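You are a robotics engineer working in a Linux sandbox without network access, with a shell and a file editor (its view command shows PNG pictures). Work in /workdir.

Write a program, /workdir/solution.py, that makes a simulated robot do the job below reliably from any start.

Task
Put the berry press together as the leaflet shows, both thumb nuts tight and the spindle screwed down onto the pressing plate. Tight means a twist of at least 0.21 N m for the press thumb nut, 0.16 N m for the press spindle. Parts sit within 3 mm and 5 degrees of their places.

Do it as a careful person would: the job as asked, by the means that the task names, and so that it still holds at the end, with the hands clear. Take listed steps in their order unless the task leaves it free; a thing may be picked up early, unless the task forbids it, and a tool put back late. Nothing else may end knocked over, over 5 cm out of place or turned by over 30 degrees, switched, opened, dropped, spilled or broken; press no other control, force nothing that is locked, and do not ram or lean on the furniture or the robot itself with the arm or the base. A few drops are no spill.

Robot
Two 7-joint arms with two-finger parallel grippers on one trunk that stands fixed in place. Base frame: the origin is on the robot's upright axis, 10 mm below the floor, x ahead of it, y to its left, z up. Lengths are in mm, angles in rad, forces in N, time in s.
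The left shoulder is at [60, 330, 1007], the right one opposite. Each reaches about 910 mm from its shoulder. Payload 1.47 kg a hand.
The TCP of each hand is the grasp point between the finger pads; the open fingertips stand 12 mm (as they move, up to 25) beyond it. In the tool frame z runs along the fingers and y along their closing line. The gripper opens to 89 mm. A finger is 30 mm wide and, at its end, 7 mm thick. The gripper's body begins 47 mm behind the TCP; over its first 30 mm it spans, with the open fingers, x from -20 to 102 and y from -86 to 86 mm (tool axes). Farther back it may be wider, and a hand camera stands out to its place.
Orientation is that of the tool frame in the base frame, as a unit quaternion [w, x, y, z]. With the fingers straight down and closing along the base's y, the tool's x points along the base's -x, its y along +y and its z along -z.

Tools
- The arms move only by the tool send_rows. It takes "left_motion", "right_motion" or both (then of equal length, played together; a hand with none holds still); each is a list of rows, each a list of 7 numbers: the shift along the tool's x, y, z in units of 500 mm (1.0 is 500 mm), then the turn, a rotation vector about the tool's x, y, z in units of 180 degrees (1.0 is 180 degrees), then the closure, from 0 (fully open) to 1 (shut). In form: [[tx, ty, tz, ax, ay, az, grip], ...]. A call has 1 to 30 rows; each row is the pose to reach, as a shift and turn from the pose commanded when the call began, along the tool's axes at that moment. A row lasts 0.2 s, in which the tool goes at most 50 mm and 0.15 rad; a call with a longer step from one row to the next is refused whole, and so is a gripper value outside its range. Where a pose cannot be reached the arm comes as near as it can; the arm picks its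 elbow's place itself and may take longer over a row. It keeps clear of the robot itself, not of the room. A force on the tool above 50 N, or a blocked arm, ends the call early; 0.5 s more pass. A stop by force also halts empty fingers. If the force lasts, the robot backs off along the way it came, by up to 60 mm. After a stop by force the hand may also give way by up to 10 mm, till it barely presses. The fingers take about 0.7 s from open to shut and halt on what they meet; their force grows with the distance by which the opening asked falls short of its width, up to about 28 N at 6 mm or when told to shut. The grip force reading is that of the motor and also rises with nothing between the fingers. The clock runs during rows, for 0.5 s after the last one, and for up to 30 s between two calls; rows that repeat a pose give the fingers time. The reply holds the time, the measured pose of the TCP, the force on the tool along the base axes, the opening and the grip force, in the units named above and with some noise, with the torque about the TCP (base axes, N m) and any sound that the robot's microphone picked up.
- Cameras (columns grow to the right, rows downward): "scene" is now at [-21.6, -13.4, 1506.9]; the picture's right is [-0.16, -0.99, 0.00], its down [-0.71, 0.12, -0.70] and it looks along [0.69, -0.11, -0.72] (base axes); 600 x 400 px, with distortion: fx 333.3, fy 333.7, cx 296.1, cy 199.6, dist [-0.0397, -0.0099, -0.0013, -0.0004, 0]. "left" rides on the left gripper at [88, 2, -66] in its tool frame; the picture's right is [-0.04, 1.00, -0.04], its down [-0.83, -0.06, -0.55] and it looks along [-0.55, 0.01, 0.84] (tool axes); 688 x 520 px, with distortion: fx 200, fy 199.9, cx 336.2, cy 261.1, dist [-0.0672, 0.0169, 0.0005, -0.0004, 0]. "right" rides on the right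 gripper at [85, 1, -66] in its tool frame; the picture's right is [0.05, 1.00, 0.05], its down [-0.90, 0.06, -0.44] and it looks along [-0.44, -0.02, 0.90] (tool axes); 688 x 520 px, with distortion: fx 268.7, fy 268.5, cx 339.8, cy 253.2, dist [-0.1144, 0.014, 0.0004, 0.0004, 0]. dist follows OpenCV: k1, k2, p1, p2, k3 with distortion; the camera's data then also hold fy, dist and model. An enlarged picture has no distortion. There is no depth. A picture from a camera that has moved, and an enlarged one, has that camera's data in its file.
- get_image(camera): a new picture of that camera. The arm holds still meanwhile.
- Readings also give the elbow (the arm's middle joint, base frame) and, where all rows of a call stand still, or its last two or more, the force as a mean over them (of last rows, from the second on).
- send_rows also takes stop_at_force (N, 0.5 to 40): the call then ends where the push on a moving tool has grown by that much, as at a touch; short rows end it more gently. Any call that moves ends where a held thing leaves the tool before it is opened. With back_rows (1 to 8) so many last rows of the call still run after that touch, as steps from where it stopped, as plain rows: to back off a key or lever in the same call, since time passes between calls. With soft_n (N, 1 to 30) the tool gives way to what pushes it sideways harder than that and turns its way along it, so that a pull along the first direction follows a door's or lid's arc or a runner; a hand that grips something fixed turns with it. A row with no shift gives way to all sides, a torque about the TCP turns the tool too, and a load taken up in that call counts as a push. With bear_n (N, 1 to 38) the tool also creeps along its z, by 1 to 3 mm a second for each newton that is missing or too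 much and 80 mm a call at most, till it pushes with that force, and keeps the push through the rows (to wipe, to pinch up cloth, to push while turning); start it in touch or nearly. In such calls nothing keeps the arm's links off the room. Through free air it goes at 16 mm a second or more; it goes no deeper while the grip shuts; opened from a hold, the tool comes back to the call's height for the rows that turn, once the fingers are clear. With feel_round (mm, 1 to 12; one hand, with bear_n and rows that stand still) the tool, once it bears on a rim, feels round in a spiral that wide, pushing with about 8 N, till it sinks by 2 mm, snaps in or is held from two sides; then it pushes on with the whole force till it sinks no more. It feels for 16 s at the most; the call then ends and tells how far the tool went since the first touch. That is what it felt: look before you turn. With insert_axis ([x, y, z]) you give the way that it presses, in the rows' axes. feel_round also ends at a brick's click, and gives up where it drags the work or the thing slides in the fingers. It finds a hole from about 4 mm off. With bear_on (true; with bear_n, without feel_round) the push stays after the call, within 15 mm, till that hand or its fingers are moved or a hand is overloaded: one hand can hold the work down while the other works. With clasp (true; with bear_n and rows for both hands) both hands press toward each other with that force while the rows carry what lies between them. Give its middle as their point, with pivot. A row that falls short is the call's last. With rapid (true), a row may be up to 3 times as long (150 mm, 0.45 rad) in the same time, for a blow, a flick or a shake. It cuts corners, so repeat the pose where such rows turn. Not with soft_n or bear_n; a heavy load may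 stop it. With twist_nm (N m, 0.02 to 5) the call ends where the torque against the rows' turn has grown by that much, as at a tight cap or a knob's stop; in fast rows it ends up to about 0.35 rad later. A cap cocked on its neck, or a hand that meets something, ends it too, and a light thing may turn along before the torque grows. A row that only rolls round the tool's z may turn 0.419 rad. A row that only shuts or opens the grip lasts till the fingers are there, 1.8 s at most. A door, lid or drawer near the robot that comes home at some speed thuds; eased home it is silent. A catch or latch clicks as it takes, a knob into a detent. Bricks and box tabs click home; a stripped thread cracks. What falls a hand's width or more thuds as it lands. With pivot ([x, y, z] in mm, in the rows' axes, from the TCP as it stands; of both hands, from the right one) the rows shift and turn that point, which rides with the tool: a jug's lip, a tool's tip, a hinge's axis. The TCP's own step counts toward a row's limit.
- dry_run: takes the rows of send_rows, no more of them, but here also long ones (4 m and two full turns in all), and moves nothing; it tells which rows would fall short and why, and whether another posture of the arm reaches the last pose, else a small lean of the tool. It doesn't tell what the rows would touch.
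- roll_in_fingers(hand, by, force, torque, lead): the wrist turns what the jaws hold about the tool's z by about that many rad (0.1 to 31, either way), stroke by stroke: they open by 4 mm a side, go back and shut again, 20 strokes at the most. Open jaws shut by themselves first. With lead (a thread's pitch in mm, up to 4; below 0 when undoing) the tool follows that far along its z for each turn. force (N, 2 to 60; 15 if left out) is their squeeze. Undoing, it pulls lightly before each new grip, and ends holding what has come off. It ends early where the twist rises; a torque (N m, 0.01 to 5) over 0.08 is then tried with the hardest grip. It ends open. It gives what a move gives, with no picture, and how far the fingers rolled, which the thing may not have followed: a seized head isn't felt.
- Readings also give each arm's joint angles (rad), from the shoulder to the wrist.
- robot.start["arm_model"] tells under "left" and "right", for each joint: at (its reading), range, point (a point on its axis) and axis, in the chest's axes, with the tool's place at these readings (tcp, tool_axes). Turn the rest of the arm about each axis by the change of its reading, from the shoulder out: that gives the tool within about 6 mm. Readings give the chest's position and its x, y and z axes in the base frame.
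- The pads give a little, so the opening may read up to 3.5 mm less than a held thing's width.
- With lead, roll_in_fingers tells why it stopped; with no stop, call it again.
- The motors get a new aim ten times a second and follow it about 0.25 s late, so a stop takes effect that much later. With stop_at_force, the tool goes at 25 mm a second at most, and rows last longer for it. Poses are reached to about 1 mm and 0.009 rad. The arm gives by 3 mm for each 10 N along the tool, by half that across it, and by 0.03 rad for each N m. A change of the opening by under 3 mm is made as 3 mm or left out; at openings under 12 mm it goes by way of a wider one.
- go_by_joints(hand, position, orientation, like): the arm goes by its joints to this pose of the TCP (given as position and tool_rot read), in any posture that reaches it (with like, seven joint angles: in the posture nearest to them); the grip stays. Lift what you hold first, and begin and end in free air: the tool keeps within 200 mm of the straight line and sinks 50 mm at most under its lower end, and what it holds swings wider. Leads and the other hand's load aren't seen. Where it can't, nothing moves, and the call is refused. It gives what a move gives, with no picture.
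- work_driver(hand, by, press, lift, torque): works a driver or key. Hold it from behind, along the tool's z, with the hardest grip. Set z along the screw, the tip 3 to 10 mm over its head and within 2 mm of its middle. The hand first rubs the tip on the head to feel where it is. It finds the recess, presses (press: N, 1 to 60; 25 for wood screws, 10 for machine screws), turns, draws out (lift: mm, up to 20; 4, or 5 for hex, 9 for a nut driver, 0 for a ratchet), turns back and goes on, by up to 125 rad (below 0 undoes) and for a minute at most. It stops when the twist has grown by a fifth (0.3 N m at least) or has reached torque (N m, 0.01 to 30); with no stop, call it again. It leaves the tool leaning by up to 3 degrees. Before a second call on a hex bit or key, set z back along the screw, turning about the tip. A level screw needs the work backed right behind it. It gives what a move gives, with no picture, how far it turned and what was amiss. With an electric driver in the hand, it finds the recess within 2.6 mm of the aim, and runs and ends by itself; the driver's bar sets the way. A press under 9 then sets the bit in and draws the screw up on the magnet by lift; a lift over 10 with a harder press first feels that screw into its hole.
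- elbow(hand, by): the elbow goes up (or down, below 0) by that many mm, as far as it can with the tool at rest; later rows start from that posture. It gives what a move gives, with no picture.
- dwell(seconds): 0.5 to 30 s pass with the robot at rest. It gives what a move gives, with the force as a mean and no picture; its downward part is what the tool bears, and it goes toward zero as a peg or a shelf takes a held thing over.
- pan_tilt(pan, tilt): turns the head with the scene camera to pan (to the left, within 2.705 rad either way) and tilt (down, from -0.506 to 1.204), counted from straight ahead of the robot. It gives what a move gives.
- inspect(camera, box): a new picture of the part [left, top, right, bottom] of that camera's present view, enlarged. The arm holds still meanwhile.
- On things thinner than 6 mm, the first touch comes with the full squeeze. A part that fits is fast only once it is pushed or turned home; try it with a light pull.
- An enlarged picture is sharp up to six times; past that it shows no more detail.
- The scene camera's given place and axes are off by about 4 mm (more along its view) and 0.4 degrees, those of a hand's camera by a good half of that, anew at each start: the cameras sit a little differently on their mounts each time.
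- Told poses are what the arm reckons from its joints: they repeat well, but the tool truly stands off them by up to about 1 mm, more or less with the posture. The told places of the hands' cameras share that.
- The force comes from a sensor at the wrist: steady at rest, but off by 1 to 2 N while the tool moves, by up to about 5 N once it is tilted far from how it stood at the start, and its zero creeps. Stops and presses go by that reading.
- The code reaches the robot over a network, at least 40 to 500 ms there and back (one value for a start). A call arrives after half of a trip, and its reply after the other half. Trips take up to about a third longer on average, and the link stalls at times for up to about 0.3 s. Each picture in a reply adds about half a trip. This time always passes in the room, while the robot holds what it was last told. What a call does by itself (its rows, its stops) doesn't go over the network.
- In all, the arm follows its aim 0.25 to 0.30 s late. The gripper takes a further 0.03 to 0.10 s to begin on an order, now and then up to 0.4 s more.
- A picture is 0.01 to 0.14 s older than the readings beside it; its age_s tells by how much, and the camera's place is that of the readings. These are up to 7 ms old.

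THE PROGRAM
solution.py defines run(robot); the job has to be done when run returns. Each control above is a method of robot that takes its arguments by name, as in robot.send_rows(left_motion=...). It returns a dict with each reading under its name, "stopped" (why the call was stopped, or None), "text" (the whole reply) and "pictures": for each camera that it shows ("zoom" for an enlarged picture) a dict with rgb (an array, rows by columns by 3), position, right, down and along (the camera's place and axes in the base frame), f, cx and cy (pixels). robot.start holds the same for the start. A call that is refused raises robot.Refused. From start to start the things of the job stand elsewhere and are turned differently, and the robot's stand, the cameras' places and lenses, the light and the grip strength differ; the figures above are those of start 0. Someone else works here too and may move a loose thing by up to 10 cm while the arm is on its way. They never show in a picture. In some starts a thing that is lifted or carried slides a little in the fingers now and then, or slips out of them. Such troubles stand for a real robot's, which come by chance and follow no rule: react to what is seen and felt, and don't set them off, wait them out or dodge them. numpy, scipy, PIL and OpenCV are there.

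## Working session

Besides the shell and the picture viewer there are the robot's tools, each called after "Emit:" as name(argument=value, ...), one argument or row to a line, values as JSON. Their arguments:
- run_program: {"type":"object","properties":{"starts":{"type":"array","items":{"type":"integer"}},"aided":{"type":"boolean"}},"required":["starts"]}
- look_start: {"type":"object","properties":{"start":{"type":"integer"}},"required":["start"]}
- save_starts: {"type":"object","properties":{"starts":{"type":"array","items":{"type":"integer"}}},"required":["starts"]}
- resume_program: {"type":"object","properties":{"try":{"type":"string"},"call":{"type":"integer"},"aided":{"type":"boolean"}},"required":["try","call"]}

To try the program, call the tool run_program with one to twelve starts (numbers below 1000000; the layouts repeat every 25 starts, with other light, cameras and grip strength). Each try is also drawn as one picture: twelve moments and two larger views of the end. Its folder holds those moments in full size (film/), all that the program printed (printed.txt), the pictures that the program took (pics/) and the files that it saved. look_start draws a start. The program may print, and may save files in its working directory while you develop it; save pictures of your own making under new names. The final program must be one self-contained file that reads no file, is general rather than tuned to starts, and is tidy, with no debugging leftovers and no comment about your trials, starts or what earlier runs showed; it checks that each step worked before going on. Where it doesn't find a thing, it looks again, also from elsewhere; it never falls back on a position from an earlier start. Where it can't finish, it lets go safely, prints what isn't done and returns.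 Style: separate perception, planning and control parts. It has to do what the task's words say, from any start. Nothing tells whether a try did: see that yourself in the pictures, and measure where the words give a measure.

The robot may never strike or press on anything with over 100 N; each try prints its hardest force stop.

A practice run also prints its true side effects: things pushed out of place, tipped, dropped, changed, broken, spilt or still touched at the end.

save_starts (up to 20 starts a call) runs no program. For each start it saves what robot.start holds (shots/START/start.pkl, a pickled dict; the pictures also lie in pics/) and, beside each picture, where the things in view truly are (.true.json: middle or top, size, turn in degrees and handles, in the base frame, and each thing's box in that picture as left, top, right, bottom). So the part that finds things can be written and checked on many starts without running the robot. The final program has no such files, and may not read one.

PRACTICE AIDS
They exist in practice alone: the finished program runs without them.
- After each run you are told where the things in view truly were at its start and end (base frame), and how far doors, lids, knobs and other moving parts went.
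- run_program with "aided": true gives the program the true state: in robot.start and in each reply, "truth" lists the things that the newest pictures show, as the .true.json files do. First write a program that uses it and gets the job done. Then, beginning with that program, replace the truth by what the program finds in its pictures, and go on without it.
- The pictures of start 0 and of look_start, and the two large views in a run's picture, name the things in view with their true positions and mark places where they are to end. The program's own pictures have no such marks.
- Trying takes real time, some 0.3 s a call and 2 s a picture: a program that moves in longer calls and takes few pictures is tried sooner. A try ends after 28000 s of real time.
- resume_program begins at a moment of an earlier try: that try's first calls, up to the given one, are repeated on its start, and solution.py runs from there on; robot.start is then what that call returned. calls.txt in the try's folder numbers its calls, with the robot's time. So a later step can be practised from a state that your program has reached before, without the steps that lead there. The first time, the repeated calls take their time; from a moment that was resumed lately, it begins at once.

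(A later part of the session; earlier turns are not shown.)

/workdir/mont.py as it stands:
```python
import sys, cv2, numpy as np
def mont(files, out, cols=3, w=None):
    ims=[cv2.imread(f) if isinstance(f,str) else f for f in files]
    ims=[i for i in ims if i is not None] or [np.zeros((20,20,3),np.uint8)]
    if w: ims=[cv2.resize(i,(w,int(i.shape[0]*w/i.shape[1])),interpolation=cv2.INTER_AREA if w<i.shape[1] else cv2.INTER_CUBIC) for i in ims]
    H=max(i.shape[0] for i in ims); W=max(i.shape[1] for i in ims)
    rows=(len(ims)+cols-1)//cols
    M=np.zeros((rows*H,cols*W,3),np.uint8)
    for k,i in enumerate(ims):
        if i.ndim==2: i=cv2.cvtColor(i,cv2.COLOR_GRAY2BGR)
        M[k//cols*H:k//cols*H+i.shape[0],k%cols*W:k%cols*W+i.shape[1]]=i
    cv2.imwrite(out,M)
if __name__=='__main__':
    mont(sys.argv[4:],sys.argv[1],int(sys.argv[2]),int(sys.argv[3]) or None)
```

```bash
cd /workdir && cat dev/t8.py && ls shots/0 shots/0/pics runs/016_start9 runs/016_start9/* runs/015_start2 | head -150; python3 -c "
import json,glob
f=glob.glob('shots/3/pics/*scene*.true.json')[0]
print(open(f).read()[:5000])"
```

```text
def screw(b,h,by,**kw):
    t=time.time()
    r=b.upd(b.r.roll_in_fingers(hand=h,by=by,**kw)); b.cmd[h]=b.pose(h); b.grip[h]=1-b.st[h+'_finger_gap']/89; b.show(h,'roll')
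    print('   ',round(time.time()-t),r['stopped'],{k:v for k,v in r.items() if not any(w in k for w in('left_','right_','text','truth','pictures','chest','head','time','stopped'))}); return r
def pick(b,h,p,R,gap,up=200,tag=''):
    for k in range(2):
        q=p+UP*up
        while stretch(h,q,R)>630: q-=hv(np.arctan2(*(p-SH[h])[1::-1]))*5
        b.move(h,q,R,gap=gap); b.move(h,p+UP*35); b.pic(h,tag+'pre'); b.move(h,p,stop_at_force=6); b.jaws(h,0,3); b.show(h,tag+' grip')
        r=b.rel(h,UP*45,step=10)
        if not r['stopped']: r=b.move(h,q)
        b.show(h,tag+' up')
        if not r['stopped']: b.pic(h,tag+'held'); return
def run(robot):
    print('clock',time.time()%10000)
    b=Bot(robot); h='right'
    b.move('left',[420,450,1080],tool(0,0)); b.move(h,[420,-450,1080],tool(0,0)); b.pic('scene')
    T={n:b.things(n) for n in('press pan','basket stave','pressing plate','press beam','press thumb nut','press spindle')}
    c,fw,s=pan_truth(b); z0=c[2]
    S=np.array([t['centre'] for t in T['basket stave']]); goal=np.array([np.sort(S[:,0])[-2:].mean()-128*s,np.sort(S[:,1])[1]-195*s,z0])
    R=tool(fw,D(25)); p=c-hv(fw)*117*s+UP*40*s-R[:,2]*10
    b.move(h,p-R[:,2]*150,R,gap=50); b.move(h,p-R[:,2]*40); b.pic(h,'spout'); b.move(h,p,stop_at_force=8); b.jaws(h,0,3); b.show(h,'spout')
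    b.rel(h,UP*7,hold=2); b.show(h)
    p0=b.cmd[h][0]; rear=p0+hv(fw)*185; p1=goal-(c-goal)/np.linalg.norm(c-goal)*128*s; p1[2]=p0[2]
    for k in range(1,121):
        p=p0+(p1-p0)*k/120; e=(rear-p)/np.linalg.norm(rear-p); rear=p+e*185; fw=np.arctan2(e[1],e[0])
        if k%20==0: b.move(h,p,tool(fw,D(25)),step=2.5); b.show(h)
    b.rel(h,hv(fw)*2-UP*2);b.show(h); b.jaws(h,50); b.rel(h,-b.cmd[h][1][:,2]*60); b.move(h,b.cmd[h][0]+UP*190,tool(fw,0),gap=89)
    b.view(h,goal+UP*65,0,D(10),300); b.zoom(h,goal+UP*65,130,'pan'); b.pic(h); c,fw,s=pan_truth(b); print(c,np.degrees(fw),goal)
    t=T['pressing plate'][0]; R=tool(0,D(12)); pick(b,h,np.array([*t['centre'][:2],t['foot_top_z'][1]-10]),R,60,220,'plate')
    b.move(h,c+UP*320); b.move(h,c+UP*170); b.move(h,c+UP*135,stop_at_force=5); b.jaws(h,60); b.rel(h,UP*130)
    t=T['press beam'][0]; R=tool(D(t['yaw']%180)); pick(b,h,np.array([*t['centre'][:2],t['foot_top_z'][0]+1+tipz(32)]),R,55,220,'beam')
    R=tool(fw+D(90)); z=z0+202*s+tipz(32)+1
    b.move(h,[*c[:2],z+50],R); b.move(h,[*c[:2],z+8],R,hold=2); b.pic(h,'beamhover'); b.zoom('scene',c+UP*200,110,'beamhover'); print(tr(b,'press beam'))
    b.move(h,[*c[:2],z-40],R,stop_at_force=8,step=3); b.show(h,'beam down'); print('dz',b.pose(h)[0][2]-z)
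    if b.pose(h)[0][2]-z>-25:
        r=b.move(h,hold=10,bear_n=8,feel_round=3); b.show(h,'felt'); print(r['stopped'],r['text'][-400:])
    b.jaws(h,60); b.rel(h,UP*80); b.pic(h,'beamon'); print(tr(b,'press beam'),tr(b,'pressing plate'))
    b.move(h,[420,-430,1080],tool(0,0))
    h='left'; t=min(T['press thumb nut'],key=lambda t:t['centre'][0])
    pick(b,h,np.array([*t['centre'][:2],t['foot_top_z'][0]+3+tipz(30)]),tool(D(90)),50,230,'nut')
    q=c+hv(fw+D(90))*104.1*s+UP*(201*s+tipz(30)+3); R=tool(D(-10))
    b.move(h,q+UP*25,R); b.move(h,q+UP*8,hold=2); b.pic(h,'nuthover'); b.zoom(h,q-UP*20,35,'nuthover'); b.zoom('scene',q-UP*20,35,'nuthover'); print(tr(b,'press thumb nut'))
    b.move(h,q-UP*15,stop_at_force=3,step=2); b.show(h,'nut down'); print('dz',b.pose(h)[0][2]-q[2])
    r=b.move(h,hold=6,bear_n=5,feel_round=2); b.show(h,'bear'); print('dz',b.pose(h)[0][2]-q[2],r['stopped'],r['text'][-300:]); b.pic(h,'nuton'); print(tr(b,'press thumb nut'))
    for by in (6.28,25,25):
        r=screw(b,h,by,lead=2,torque=0.3); b.pic(h,'nutroll'); print(tr(b,'press thumb nut'))
    b.jaws(h,55); b.rel(h,UP*60); b.zoom('scene',q-UP*20,35,'nutdone')
    t=T['press spindle'][0]
    if t['tilt']<10:
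        R=tool(D(-5),D(14)); L=94*s+8; pick(b,h,np.array([*t['centre'][:2],t['foot_top_z'][0]+L])-hv(D(-5))*4,R,70,225,'sp')
        R=tool(D(-35),D(14)); q=c+UP*(193*s+L)-hv(D(-35))*4
        b.move(h,q+UP*30,R); b.move(h,q+UP*8,hold=2); b.pic(h,'sphover'); b.zoom('scene',c+UP*230,60,'sphover'); print(tr(b,'press spindle'))
        b.move(h,q-UP*25,stop_at_force=3,step=2); b.show(h,'sp down'); print('dz',b.pose(h)[0][2]-q[2]); b.pic(h,'spon'); print(tr(b,'press spindle'))
        b.jaws(h,70,3); b.pic(h,'spon'); print(tr(b,'press spindle'))
        b.rel(h,-R[:,2]*40); b.move(h,[450,350,1100],tool(D(-60),0)); b.pic('scene'); print(tr(b,'press spindle'))
        b.zoom('scene',c+UP*230,60,'spon'); h='right'
        for yaw,tilt in((90,85),(60,50),(30,10)): b.view(h,c+UP*250,D(yaw),D(tilt),200); b.zoom(h,c+UP*240,55,'spon')
        t=b.things('press spindle')[0]; q=np.array([*c[:2],t['foot_top_z'][1]+7]); R=tool(D(20))
        b.move(h,q+UP*45,R,gap=70); b.move(h,q,stop_at_force=4)
        for by in (6.28,25,25):
            r=screw(b,h,by,lead=4,torque=0.25); b.pic(h,'sproll'); print(tr(b,'press spindle'))
        b.jaws(h,70); b.rel(h,UP*50)
    print('clock',time.time()%10000)
runs/016_start9/001_v_scene.jpg
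runs/016_start9/001_v_scene.pkl
runs/016_start9/002_sppre_left.jpg
runs/016_start9/002_sppre_left.pkl
runs/016_start9/003_spheld_left.jpg
runs/016_start9/003_spheld_left.pkl
runs/016_start9/004_sphover_left.jpg
runs/016_start9/004_sphover_left.pkl
runs/016_start9/005_sphover_left.jpg
runs/016_start9/005_sphover_left.pkl
runs/016_start9/006_sphover_scene.jpg
runs/016_start9/006_sphover_scene.pkl
runs/016_start9/007_spon_left.jpg
runs/016_start9/007_spon_left.pkl
runs/016_start9/008_spon_left.jpg
runs/016_start9/008_spon_left.pkl
runs/016_start9/009_v_scene.jpg
runs/016_start9/009_v_scene.pkl
runs/016_start9/010_spon_scene.jpg
runs/016_start9/010_spon_scene.pkl
runs/016_start9/011_v_right.jpg
runs/016_start9/011_v_right.pkl
runs/016_start9/012_spon_right.jpg
runs/016_start9/012_spon_right.pkl
runs/016_start9/013_spon_right.jpg
runs/016_start9/013_spon_right.pkl
runs/016_start9/014_spon_right.jpg
runs/016_start9/014_spon_right.pkl
runs/016_start9/015_sproll_right.jpg
runs/016_start9/015_sproll_right.pkl
runs/016_start9/016_sproll_right.jpg
runs/016_start9/016_sproll_right.pkl
runs/016_start9/017_sproll_right.jpg
runs/016_start9/017_sproll_right.pkl
runs/016_start9/018_spdone_scene.jpg
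runs/016_start9/018_spdone_scene.pkl
runs/016_start9/calls.txt
runs/016_start9/film.png
runs/016_start9/printed.txt
runs/016_start9/solution.py

runs/015_start2:
001_v_scene.jpg
001_v_scene.pkl
002_spout_right.jpg
002_spout_right.pkl
003_pan_right.jpg
003_pan_right.pkl
004_v_right.jpg
004_v_right.pkl
005_platepre_right.jpg
005_platepre_right.pkl
006_plateheld_right.jpg
006_plateheld_right.pkl
007_beampre_right.jpg
007_beampre_right.pkl
008_beamheld_right.jpg
008_beamheld_right.pkl
009_beamhover_right.jpg
009_beamhover_right.pkl
010_beamhover_scene.jpg
010_beamhover_scene.pkl
011_beamon_right.jpg
011_beamon_right.pkl
012_nutpre_left.jpg
012_nutpre_left.pkl
013_nutheld_left.jpg
013_nutheld_left.pkl
014_nuthover_left.jpg
014_nuthover_left.pkl
015_nuthover_left.jpg
015_nuthover_left.pkl
016_nuthover_scene.jpg
016_nuthover_scene.pkl
017_nuton_left.jpg
017_nuton_left.pkl
018_nutroll_left.jpg
018_nutroll_left.pkl
019_nutroll_left.jpg
019_nutroll_left.pkl
020_nutroll_left.jpg
020_nutroll_left.pkl
021_nutdone_scene.jpg
021_nutdone_scene.pkl
calls.txt
film
film.png
pics
printed.txt
solution.py

runs/016_start9:
001_v_scene.jpg
001_v_scene.pkl
002_sppre_left.jpg
002_sppre_left.pkl
003_spheld_left.jpg
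003_spheld_left.pkl
004_sphover_left.jpg
004_sphover_left.pkl
005_sphover_left.jpg
005_sphover_left.pkl
006_sphover_scene.jpg
006_sphover_scene.pkl
007_spon_left.jpg
007_spon_left.pkl
008_spon_left.jpg
008_spon_left.pkl
009_v_scene.jpg
009_v_scene.pkl
010_spon_scene.jpg
010_spon_scene.pkl
011_v_right.jpg
011_v_right.pkl
012_spon_right.jpg
012_spon_right.pkl
013_spon_right.jpg
013_spon_right.pkl
014_spon_right.jpg
014_spon_right.pkl
015_sproll_right.jpg
015_sproll_right.pkl
016_sproll_right.jpg
016_sproll_right.pkl
017_sproll_right.jpg
017_sproll_right.pkl
018_spdone_scene.jpg
018_spdone_scene.pkl
calls.txt
film
film.png
pics
printed.txt
solution.py

runs/016_start9/film:
00_0s.png
01_11s.png
02_30s.png
03_45s.png
04_63s.png
05_77s.png
06_94s.png
07_99s.png
08_120s.png
09_129s.png
10_240s.png
11_290s.png

runs/016_start9/pics:
{"time_s": 0.0, "things": [{"name": "press pan", "centre": [738.0, -233.0, 831.0], "size": [233.0, 205.0, 200.0], "yaw": -87.0, "tilt": 0, "foot_top_z": [731.0, 931.0], "box": [284, 132, 352, 200]}, {"name": "basket stave", "centre": [550.0, 76.0, 792.0], "size": [39.0, 10.0, 99.0], "yaw": 89.0, "tilt": 0, "foot_top_z": [743.0, 841.0], "box": [221, 218, 239, 238]}, {"name": "basket stave", "centre": [548.0, -8.0, 792.0], "size": [39.0, 10.0, 99.0], "yaw": 89.0, "tilt": 0, "foot_top_z": [743.0, 841.0], "box": [250, 214, 267, 235]}, {"name": "basket stave", "centre": [595.0, 75.0, 792.0], "size": [39.0, 10.0, 99.0], "yaw": -90.0, "tilt": 0, "foot_top_z": [743.0, 841.0], "box": [221, 206, 239, 225]}, {"name": "basket stave", "centre": [593.0, -9.0, 792.0], "size": [39.0, 10.0, 99.0], "yaw": 89.0, "tilt": 0, "foot_top_z": [743.0, 841.0], "box": [249, 203, 264, 216]}, {"name": "basket stave", "centre": [639.0, 74.0, 792.0], "size": [39.0, 10.0, 99.0], "yaw":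 -91.0, "tilt": 0, "foot_top_z": [743.0, 841.0], "box": [221, 196, 238, 214]}, {"name": "basket stave", "centre": [637.0, -10.0, 792.0], "size": [39.0, 10.0, 99.0], "yaw": -91.0, "tilt": 0, "foot_top_z": [743.0, 841.0], "box": [248, 192, 263, 204]}, {"name": "basket stave", "centre": [683.0, 73.0, 792.0], "size": [39.0, 10.0, 99.0], "yaw": -91.0, "tilt": 0, "foot_top_z": [743.0, 841.0], "box": [221, 185, 237, 205]}, {"name": "basket stave", "centre": [682.0, -11.0, 792.0], "size": [39.0, 10.0, 99.0], "yaw": -91.0, "tilt": 0, "foot_top_z": [743.0, 841.0], "box": [247, 182, 261, 193]}, {"name": "basket hoop", "centre": [652.0, -586.0, 753.0], "size": [147.0, 147.0, 19.0], "yaw": -94.0, "tilt": 0, "foot_top_z": [743.0, 762.0], "box": [400, 169, 444, 202]}, {"name": "pressing plate", "centre": [666.0, -435.0, 793.0], "size": [103.0, 103.0, 99.0], "yaw": -94.0, "tilt": 0, "foot_top_z": [743.0, 843.0], "box": [364, 166, 395, 200]}, {"name": "press beam", "centre": [523.0, -499.0, 766.0], "size": [241.0, 32.0, 24.0], "yaw": 88.0, "tilt": 0, "foot_top_z": [754.0, 777.0], "box": [377, 205, 453, 225]}, {"name": "press thumb nut", "centre": [577.0, 251.0, 739.0], "size": [30.0, 30.0, 16.0], "yaw": 173.0, "tilt": 0, "foot_top_z": [731.0, 747.0], "box": [169, 237, 180, 248]}, {"name": "press thumb nut", "centre": [642.0, 243.0, 739.0], "size": [30.0, 30.0, 16.0], "yaw": 105.0, "tilt": 0, "foot_top_z": [731.0, 747.0], "box": [173, 221, 184, 231]}, {"name": "press spindle", "centre": [535.0, 163.0, 754.0], "size": [47.0, 47.0, 94.0], "yaw": 149.0, "tilt": 67, "foot_top_z": [713.0, 794.0], "box": [196, 230, 216, 263]}, {"name": "hoop board", "centre": [615.0, -517.0, 742.0], "size": [284.0, 250.0, 23.0], "yaw": -94.0, "tilt": 0, "foot_top_z": [731.0, 754.0], "box": [358, 170, 462, 232]}]}
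```

```bash
cd /workdir && python3 mont.py v/a.png 3 600 $(for i in 0 1 2 3 4 5 6 7 8 9 10 11; do ls shots/$i/pics/*scene.png; done)
```

```text
(no output)
```

View /workdir/v/a.png

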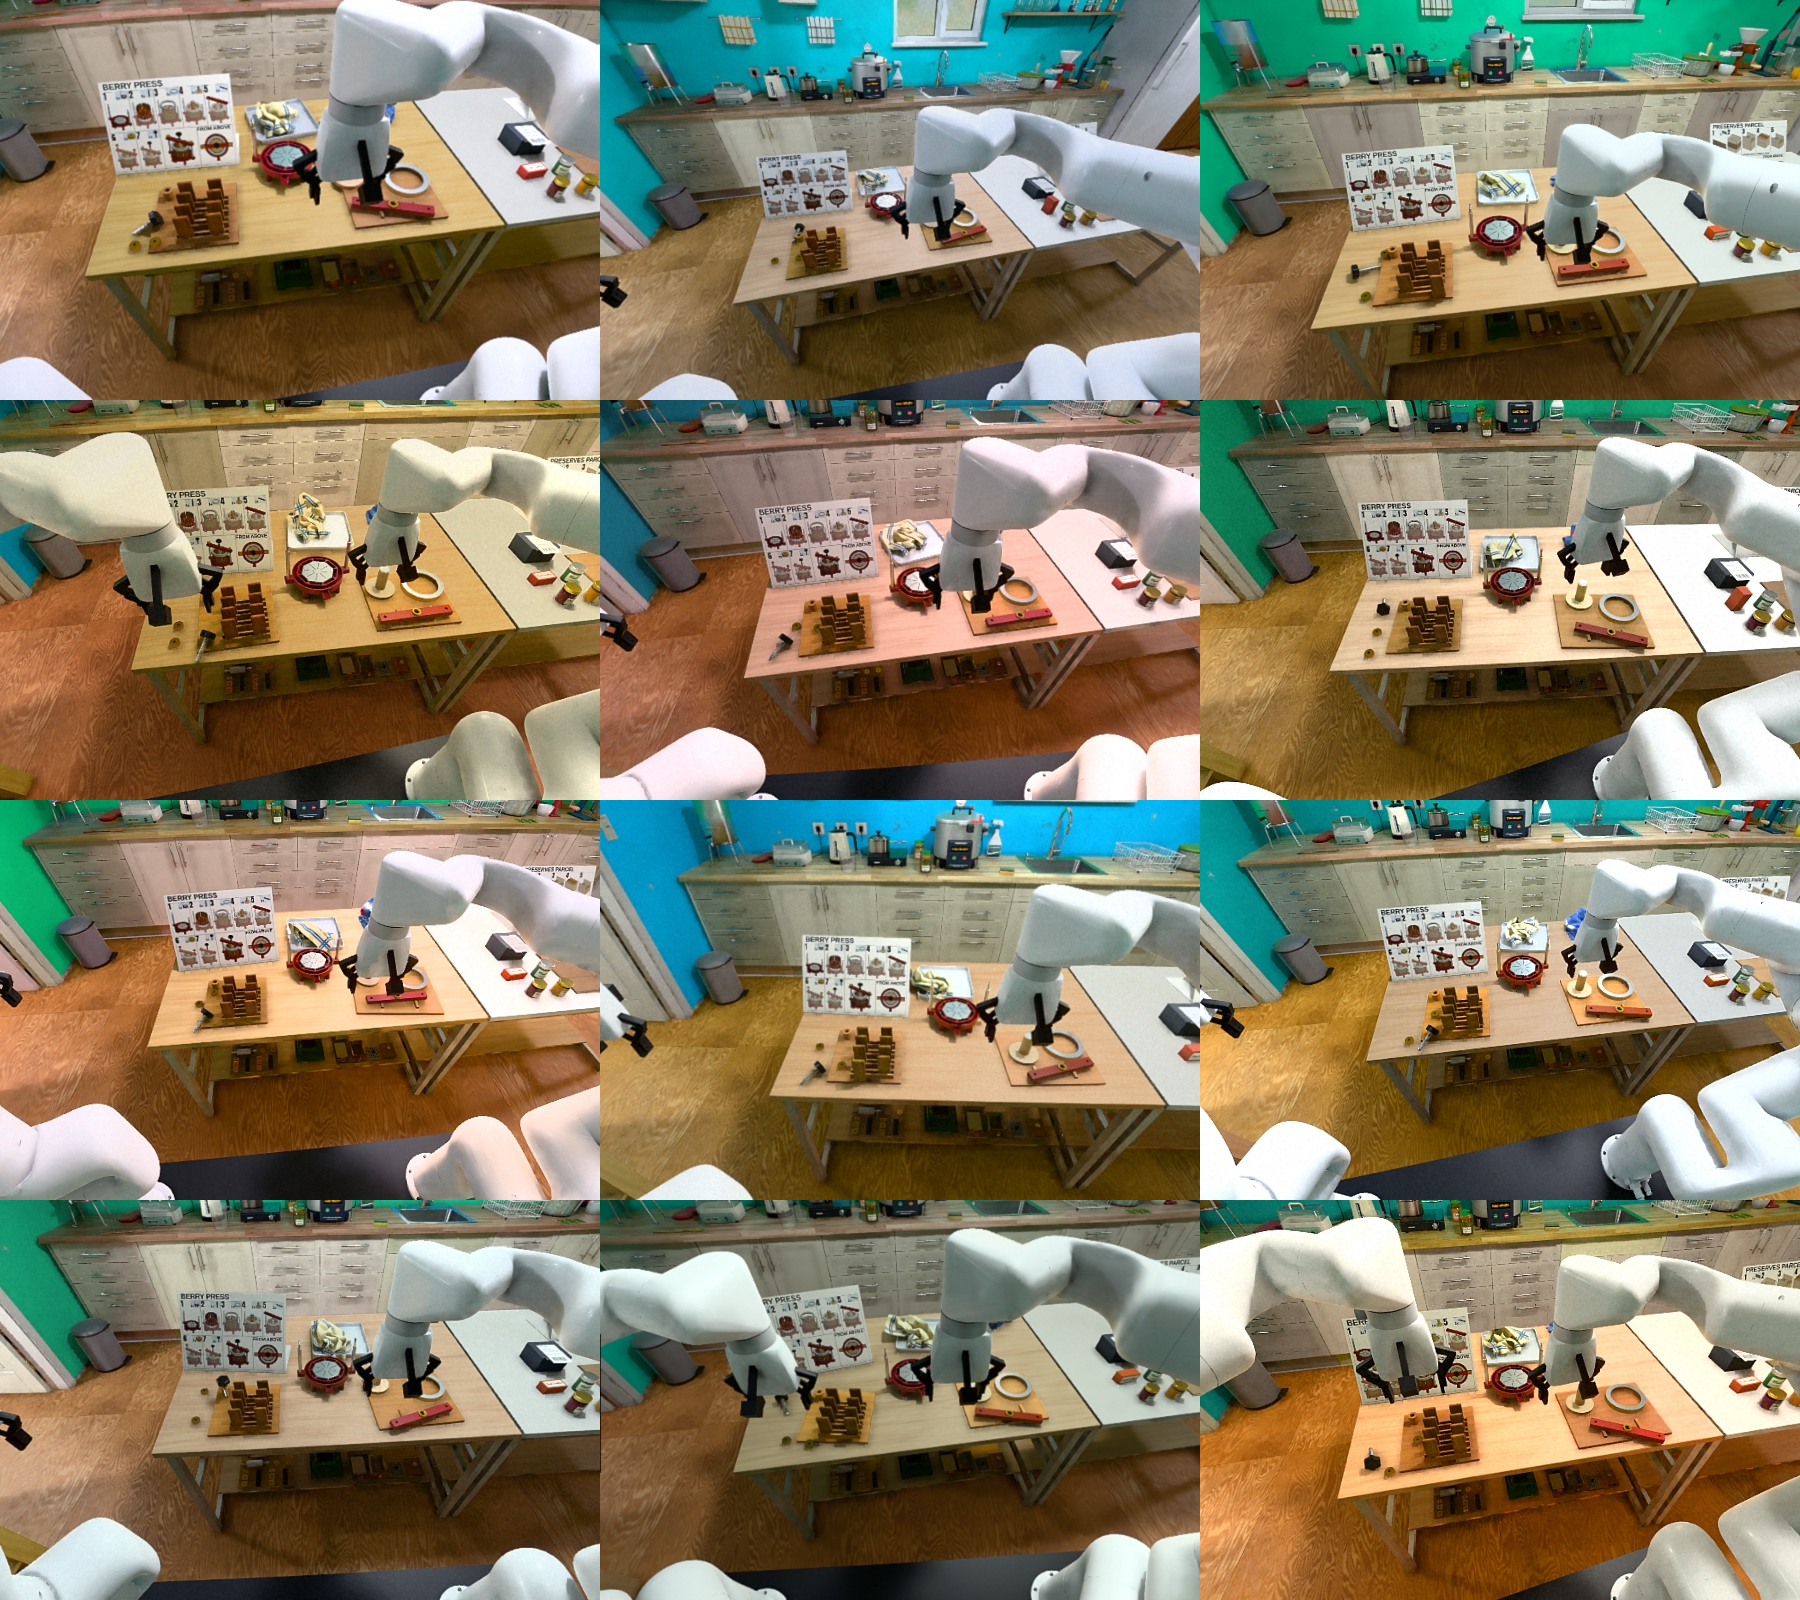

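View /workdir/runs/016_start9/film.png

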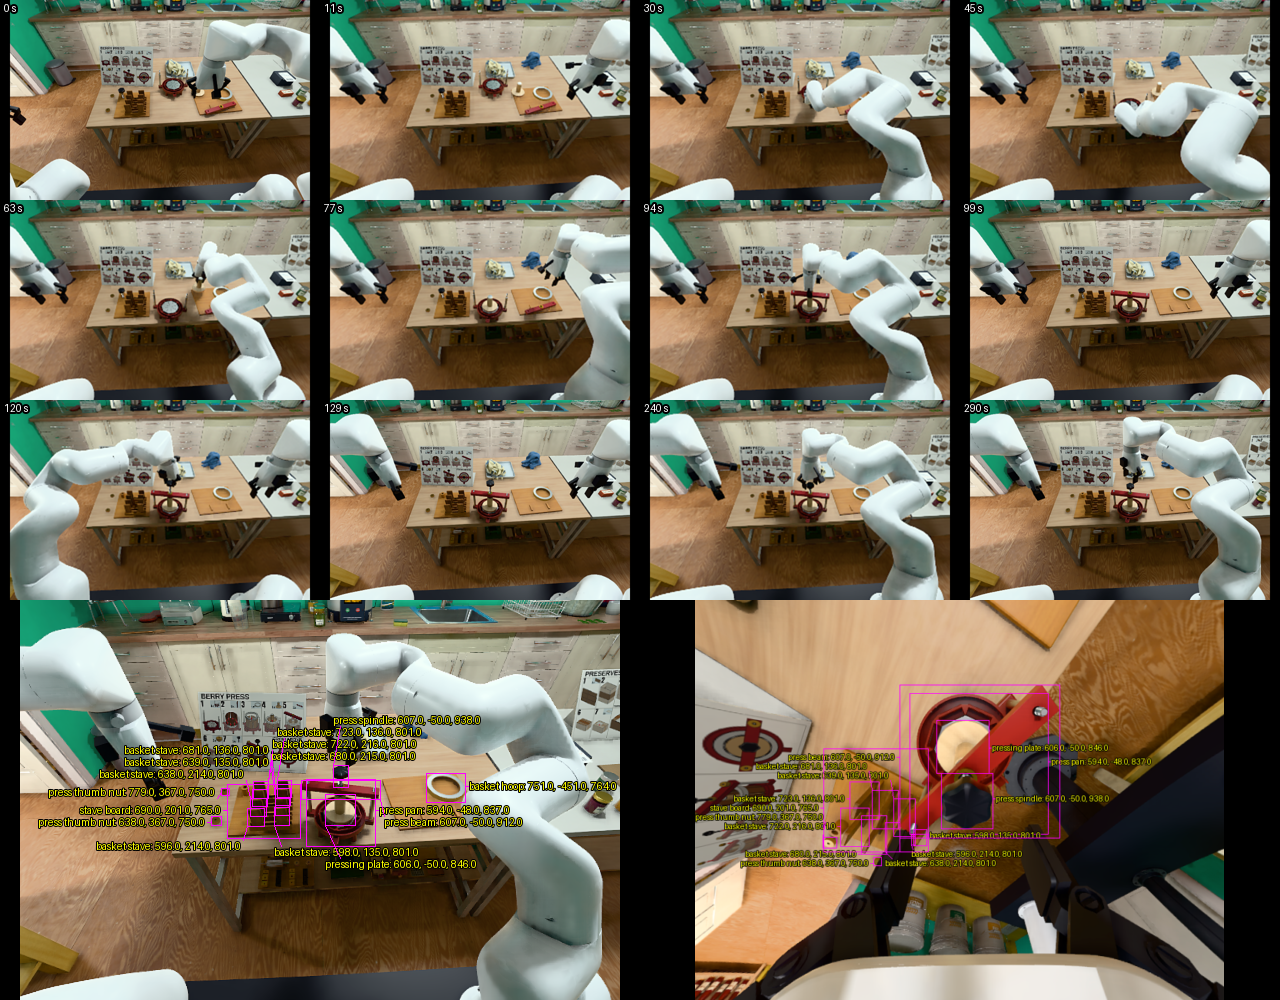

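```bash
cd /workdir && python3 -c "
import json,glob,numpy as np
for i in range(12):
    T={}
    for f in glob.glob(f'shots/{i}/pics/*.true.json'):
        for t in json.load(open(f))['things']: T[(t['name'],tuple(t['centre']))]=t
    p=[t for t in T.values() if t['name']=='press pan'][0]; c=np.array(p['centre'][:2])
    print(i,c,p['yaw'],p['size'],p['foot_top_z'],'dR',round(np.hypot(*(c-[60,-330]))),'dL',round(np.hypot(*(c-[60,330]))), sorted({t['name'] for t in T.values()}-{'press pan','basket stave','basket hoop','pressing plate','press beam','press thumb nut','press spindle'}))
"; cat runs/016_start9/printed.txt | cut -c1-260
```

```text
0 [ 842. -128.] -103.0 [234.0, 206.0, 201.0] [750.0, 951.0] dR 808 dL 906 []
1 [ 880. -122.] -89.0 [219.0, 193.0, 188.0] [733.0, 922.0] dR 846 dL 936 []
2 [776. -61.] -78.0 [228.0, 201.0, 196.0] [745.0, 941.0] dR 765 dL 816 []
3 [ 738. -233.] -87.0 [233.0, 205.0, 200.0] [731.0, 931.0] dR 685 dL 881 ['hoop board']
4 [759. -95.] -80.0 [228.0, 201.0, 196.0] [730.0, 926.0] dR 737 dL 818 []
5 [ 756. -295.] -101.0 [223.0, 197.0, 192.0] [740.0, 932.0] dR 697 dL 935 ['hoop board']
6 [ 822. -138.] -89.0 [218.0, 192.0, 188.0] [739.0, 927.0] dR 786 dL 894 []
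7 [ 843. -185.] -95.0 [221.0, 195.0, 190.0] [734.0, 924.0] dR 796 dL 937 []
8 [ 793. -232.] -87.0 [232.0, 204.0, 199.0] [748.0, 948.0] dR 740 dL 924 ['hoop board']
9 [815. -90.] -88.0 [220.0, 194.0, 189.0] [743.0, 932.0] dR 792 dL 864 []
10 [781. -39.] -72.0 [218.0, 192.0, 187.0] [741.0, 928.0] dR 778 dL 810 ['stave board']
11 [ 809. -279.] -93.0 [224.0, 198.0, 193.0] [740.0, 933.0] dR 751 dL 965 ['stave board']
[608. -50. 743.] [608.0, -50.0, 912.0] yaw 79.0 tilt 0 z [901.0, 923.0]
sp grip t 108.9 p [740.2, 275.6, 850.9] e [0.2 0.3 0.5] [-0.2  0.1 -0.2] F [-0.1, -0.3, 0.4] T [0.07, 0.0, 0.01] gap 44.4 gf 28.0 j7 0.061 stop None
sp up t 112.5 p [739.4, 276.0, 1076.5] e [-0.6  0.7  1.1] [-0.1  0.1 -0.1] F [-0.1, -0.2, 0.0] T [0.05, 0.01, 0.01] gap 44.4 gf 27.6 j7 0.028 stop None
[607.0, -50.0, 977.0] yaw 93.0 tilt 0 z [933.0, 1021.0]
sp down t 119.6 p [605.2, -47.6, 1010.8] e [0. 0. 0.] [0. 0. 0.] F [0.1, -0.4, 0.6] T [-0.03, -0.07, 0.0] gap 44.0 gf 26.1 j7 0.108 stop  the force on the tool changed by as muc
dz -10.029059829059861
[608.0, -50.0, 958.0] yaw 93.0 tilt 0 z [913.0, 1002.0]
[607.0, -50.0, 958.0] yaw 93.0 tilt 0 z [914.0, 1002.0]
[607.0, -50.0, 958.0] yaw 93.0 tilt 0 z [914.0, 1002.0]
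roll t 174.1 p [607.2, -50.7, 1004.5] e [0. 0. 0.] [0. 0. 0.] F [0.0, 0.3, 0.0] T [-0.05, -0.01, 0.01] gap 64.4 gf 0.2 j7 -0.033 stop None
    32 None {'fingers rolled': 6.283, 'strokes': 4}
[607.0, -50.0, 954.0] yaw 96.0 tilt 0 z [910.0, 998.0] [595.0, -48.0, 837.0] yaw -101.0 tilt 0 z [743.0, 932.0]
roll t 240.0 p [607.5, -49.7, 995.3] e [0. 0. 0.] [0. 0. 0.] F [-0.1, 0.4, 0.2] T [-0.06, -0.02, 0.01] gap 64.4 gf 0.1 j7 2.955 stop None
    74 None {'fingers rolled': 18.675, 'strokes': 7}
[608.0, -50.0, 943.0] yaw 106.0 tilt 0 z [899.0, 987.0] [595.0, -48.0, 837.0] yaw -101.0 tilt 0 z [743.0, 932.0]
roll t 287.4 p [607.5, -51.6, 992.3] e [0. 0. 0.] [0. 0. 0.] F [-0.1, 0.1, 0.0] T [-0.02, -0.03, 0.01] gap 64.4 gf 0.0 j7 1.4 stop  the torque asked for
    50 the twist at the wrist rose to the torque asked for {'fingers rolled': 8.465, 'strokes': 5}
[607.0, -50.0, 938.0] yaw -28.0 tilt 0 z [894.0, 982.0] [594.0, -48.0, 837.0] yaw -103.0 tilt 0 z [743.0, 932.0]
```

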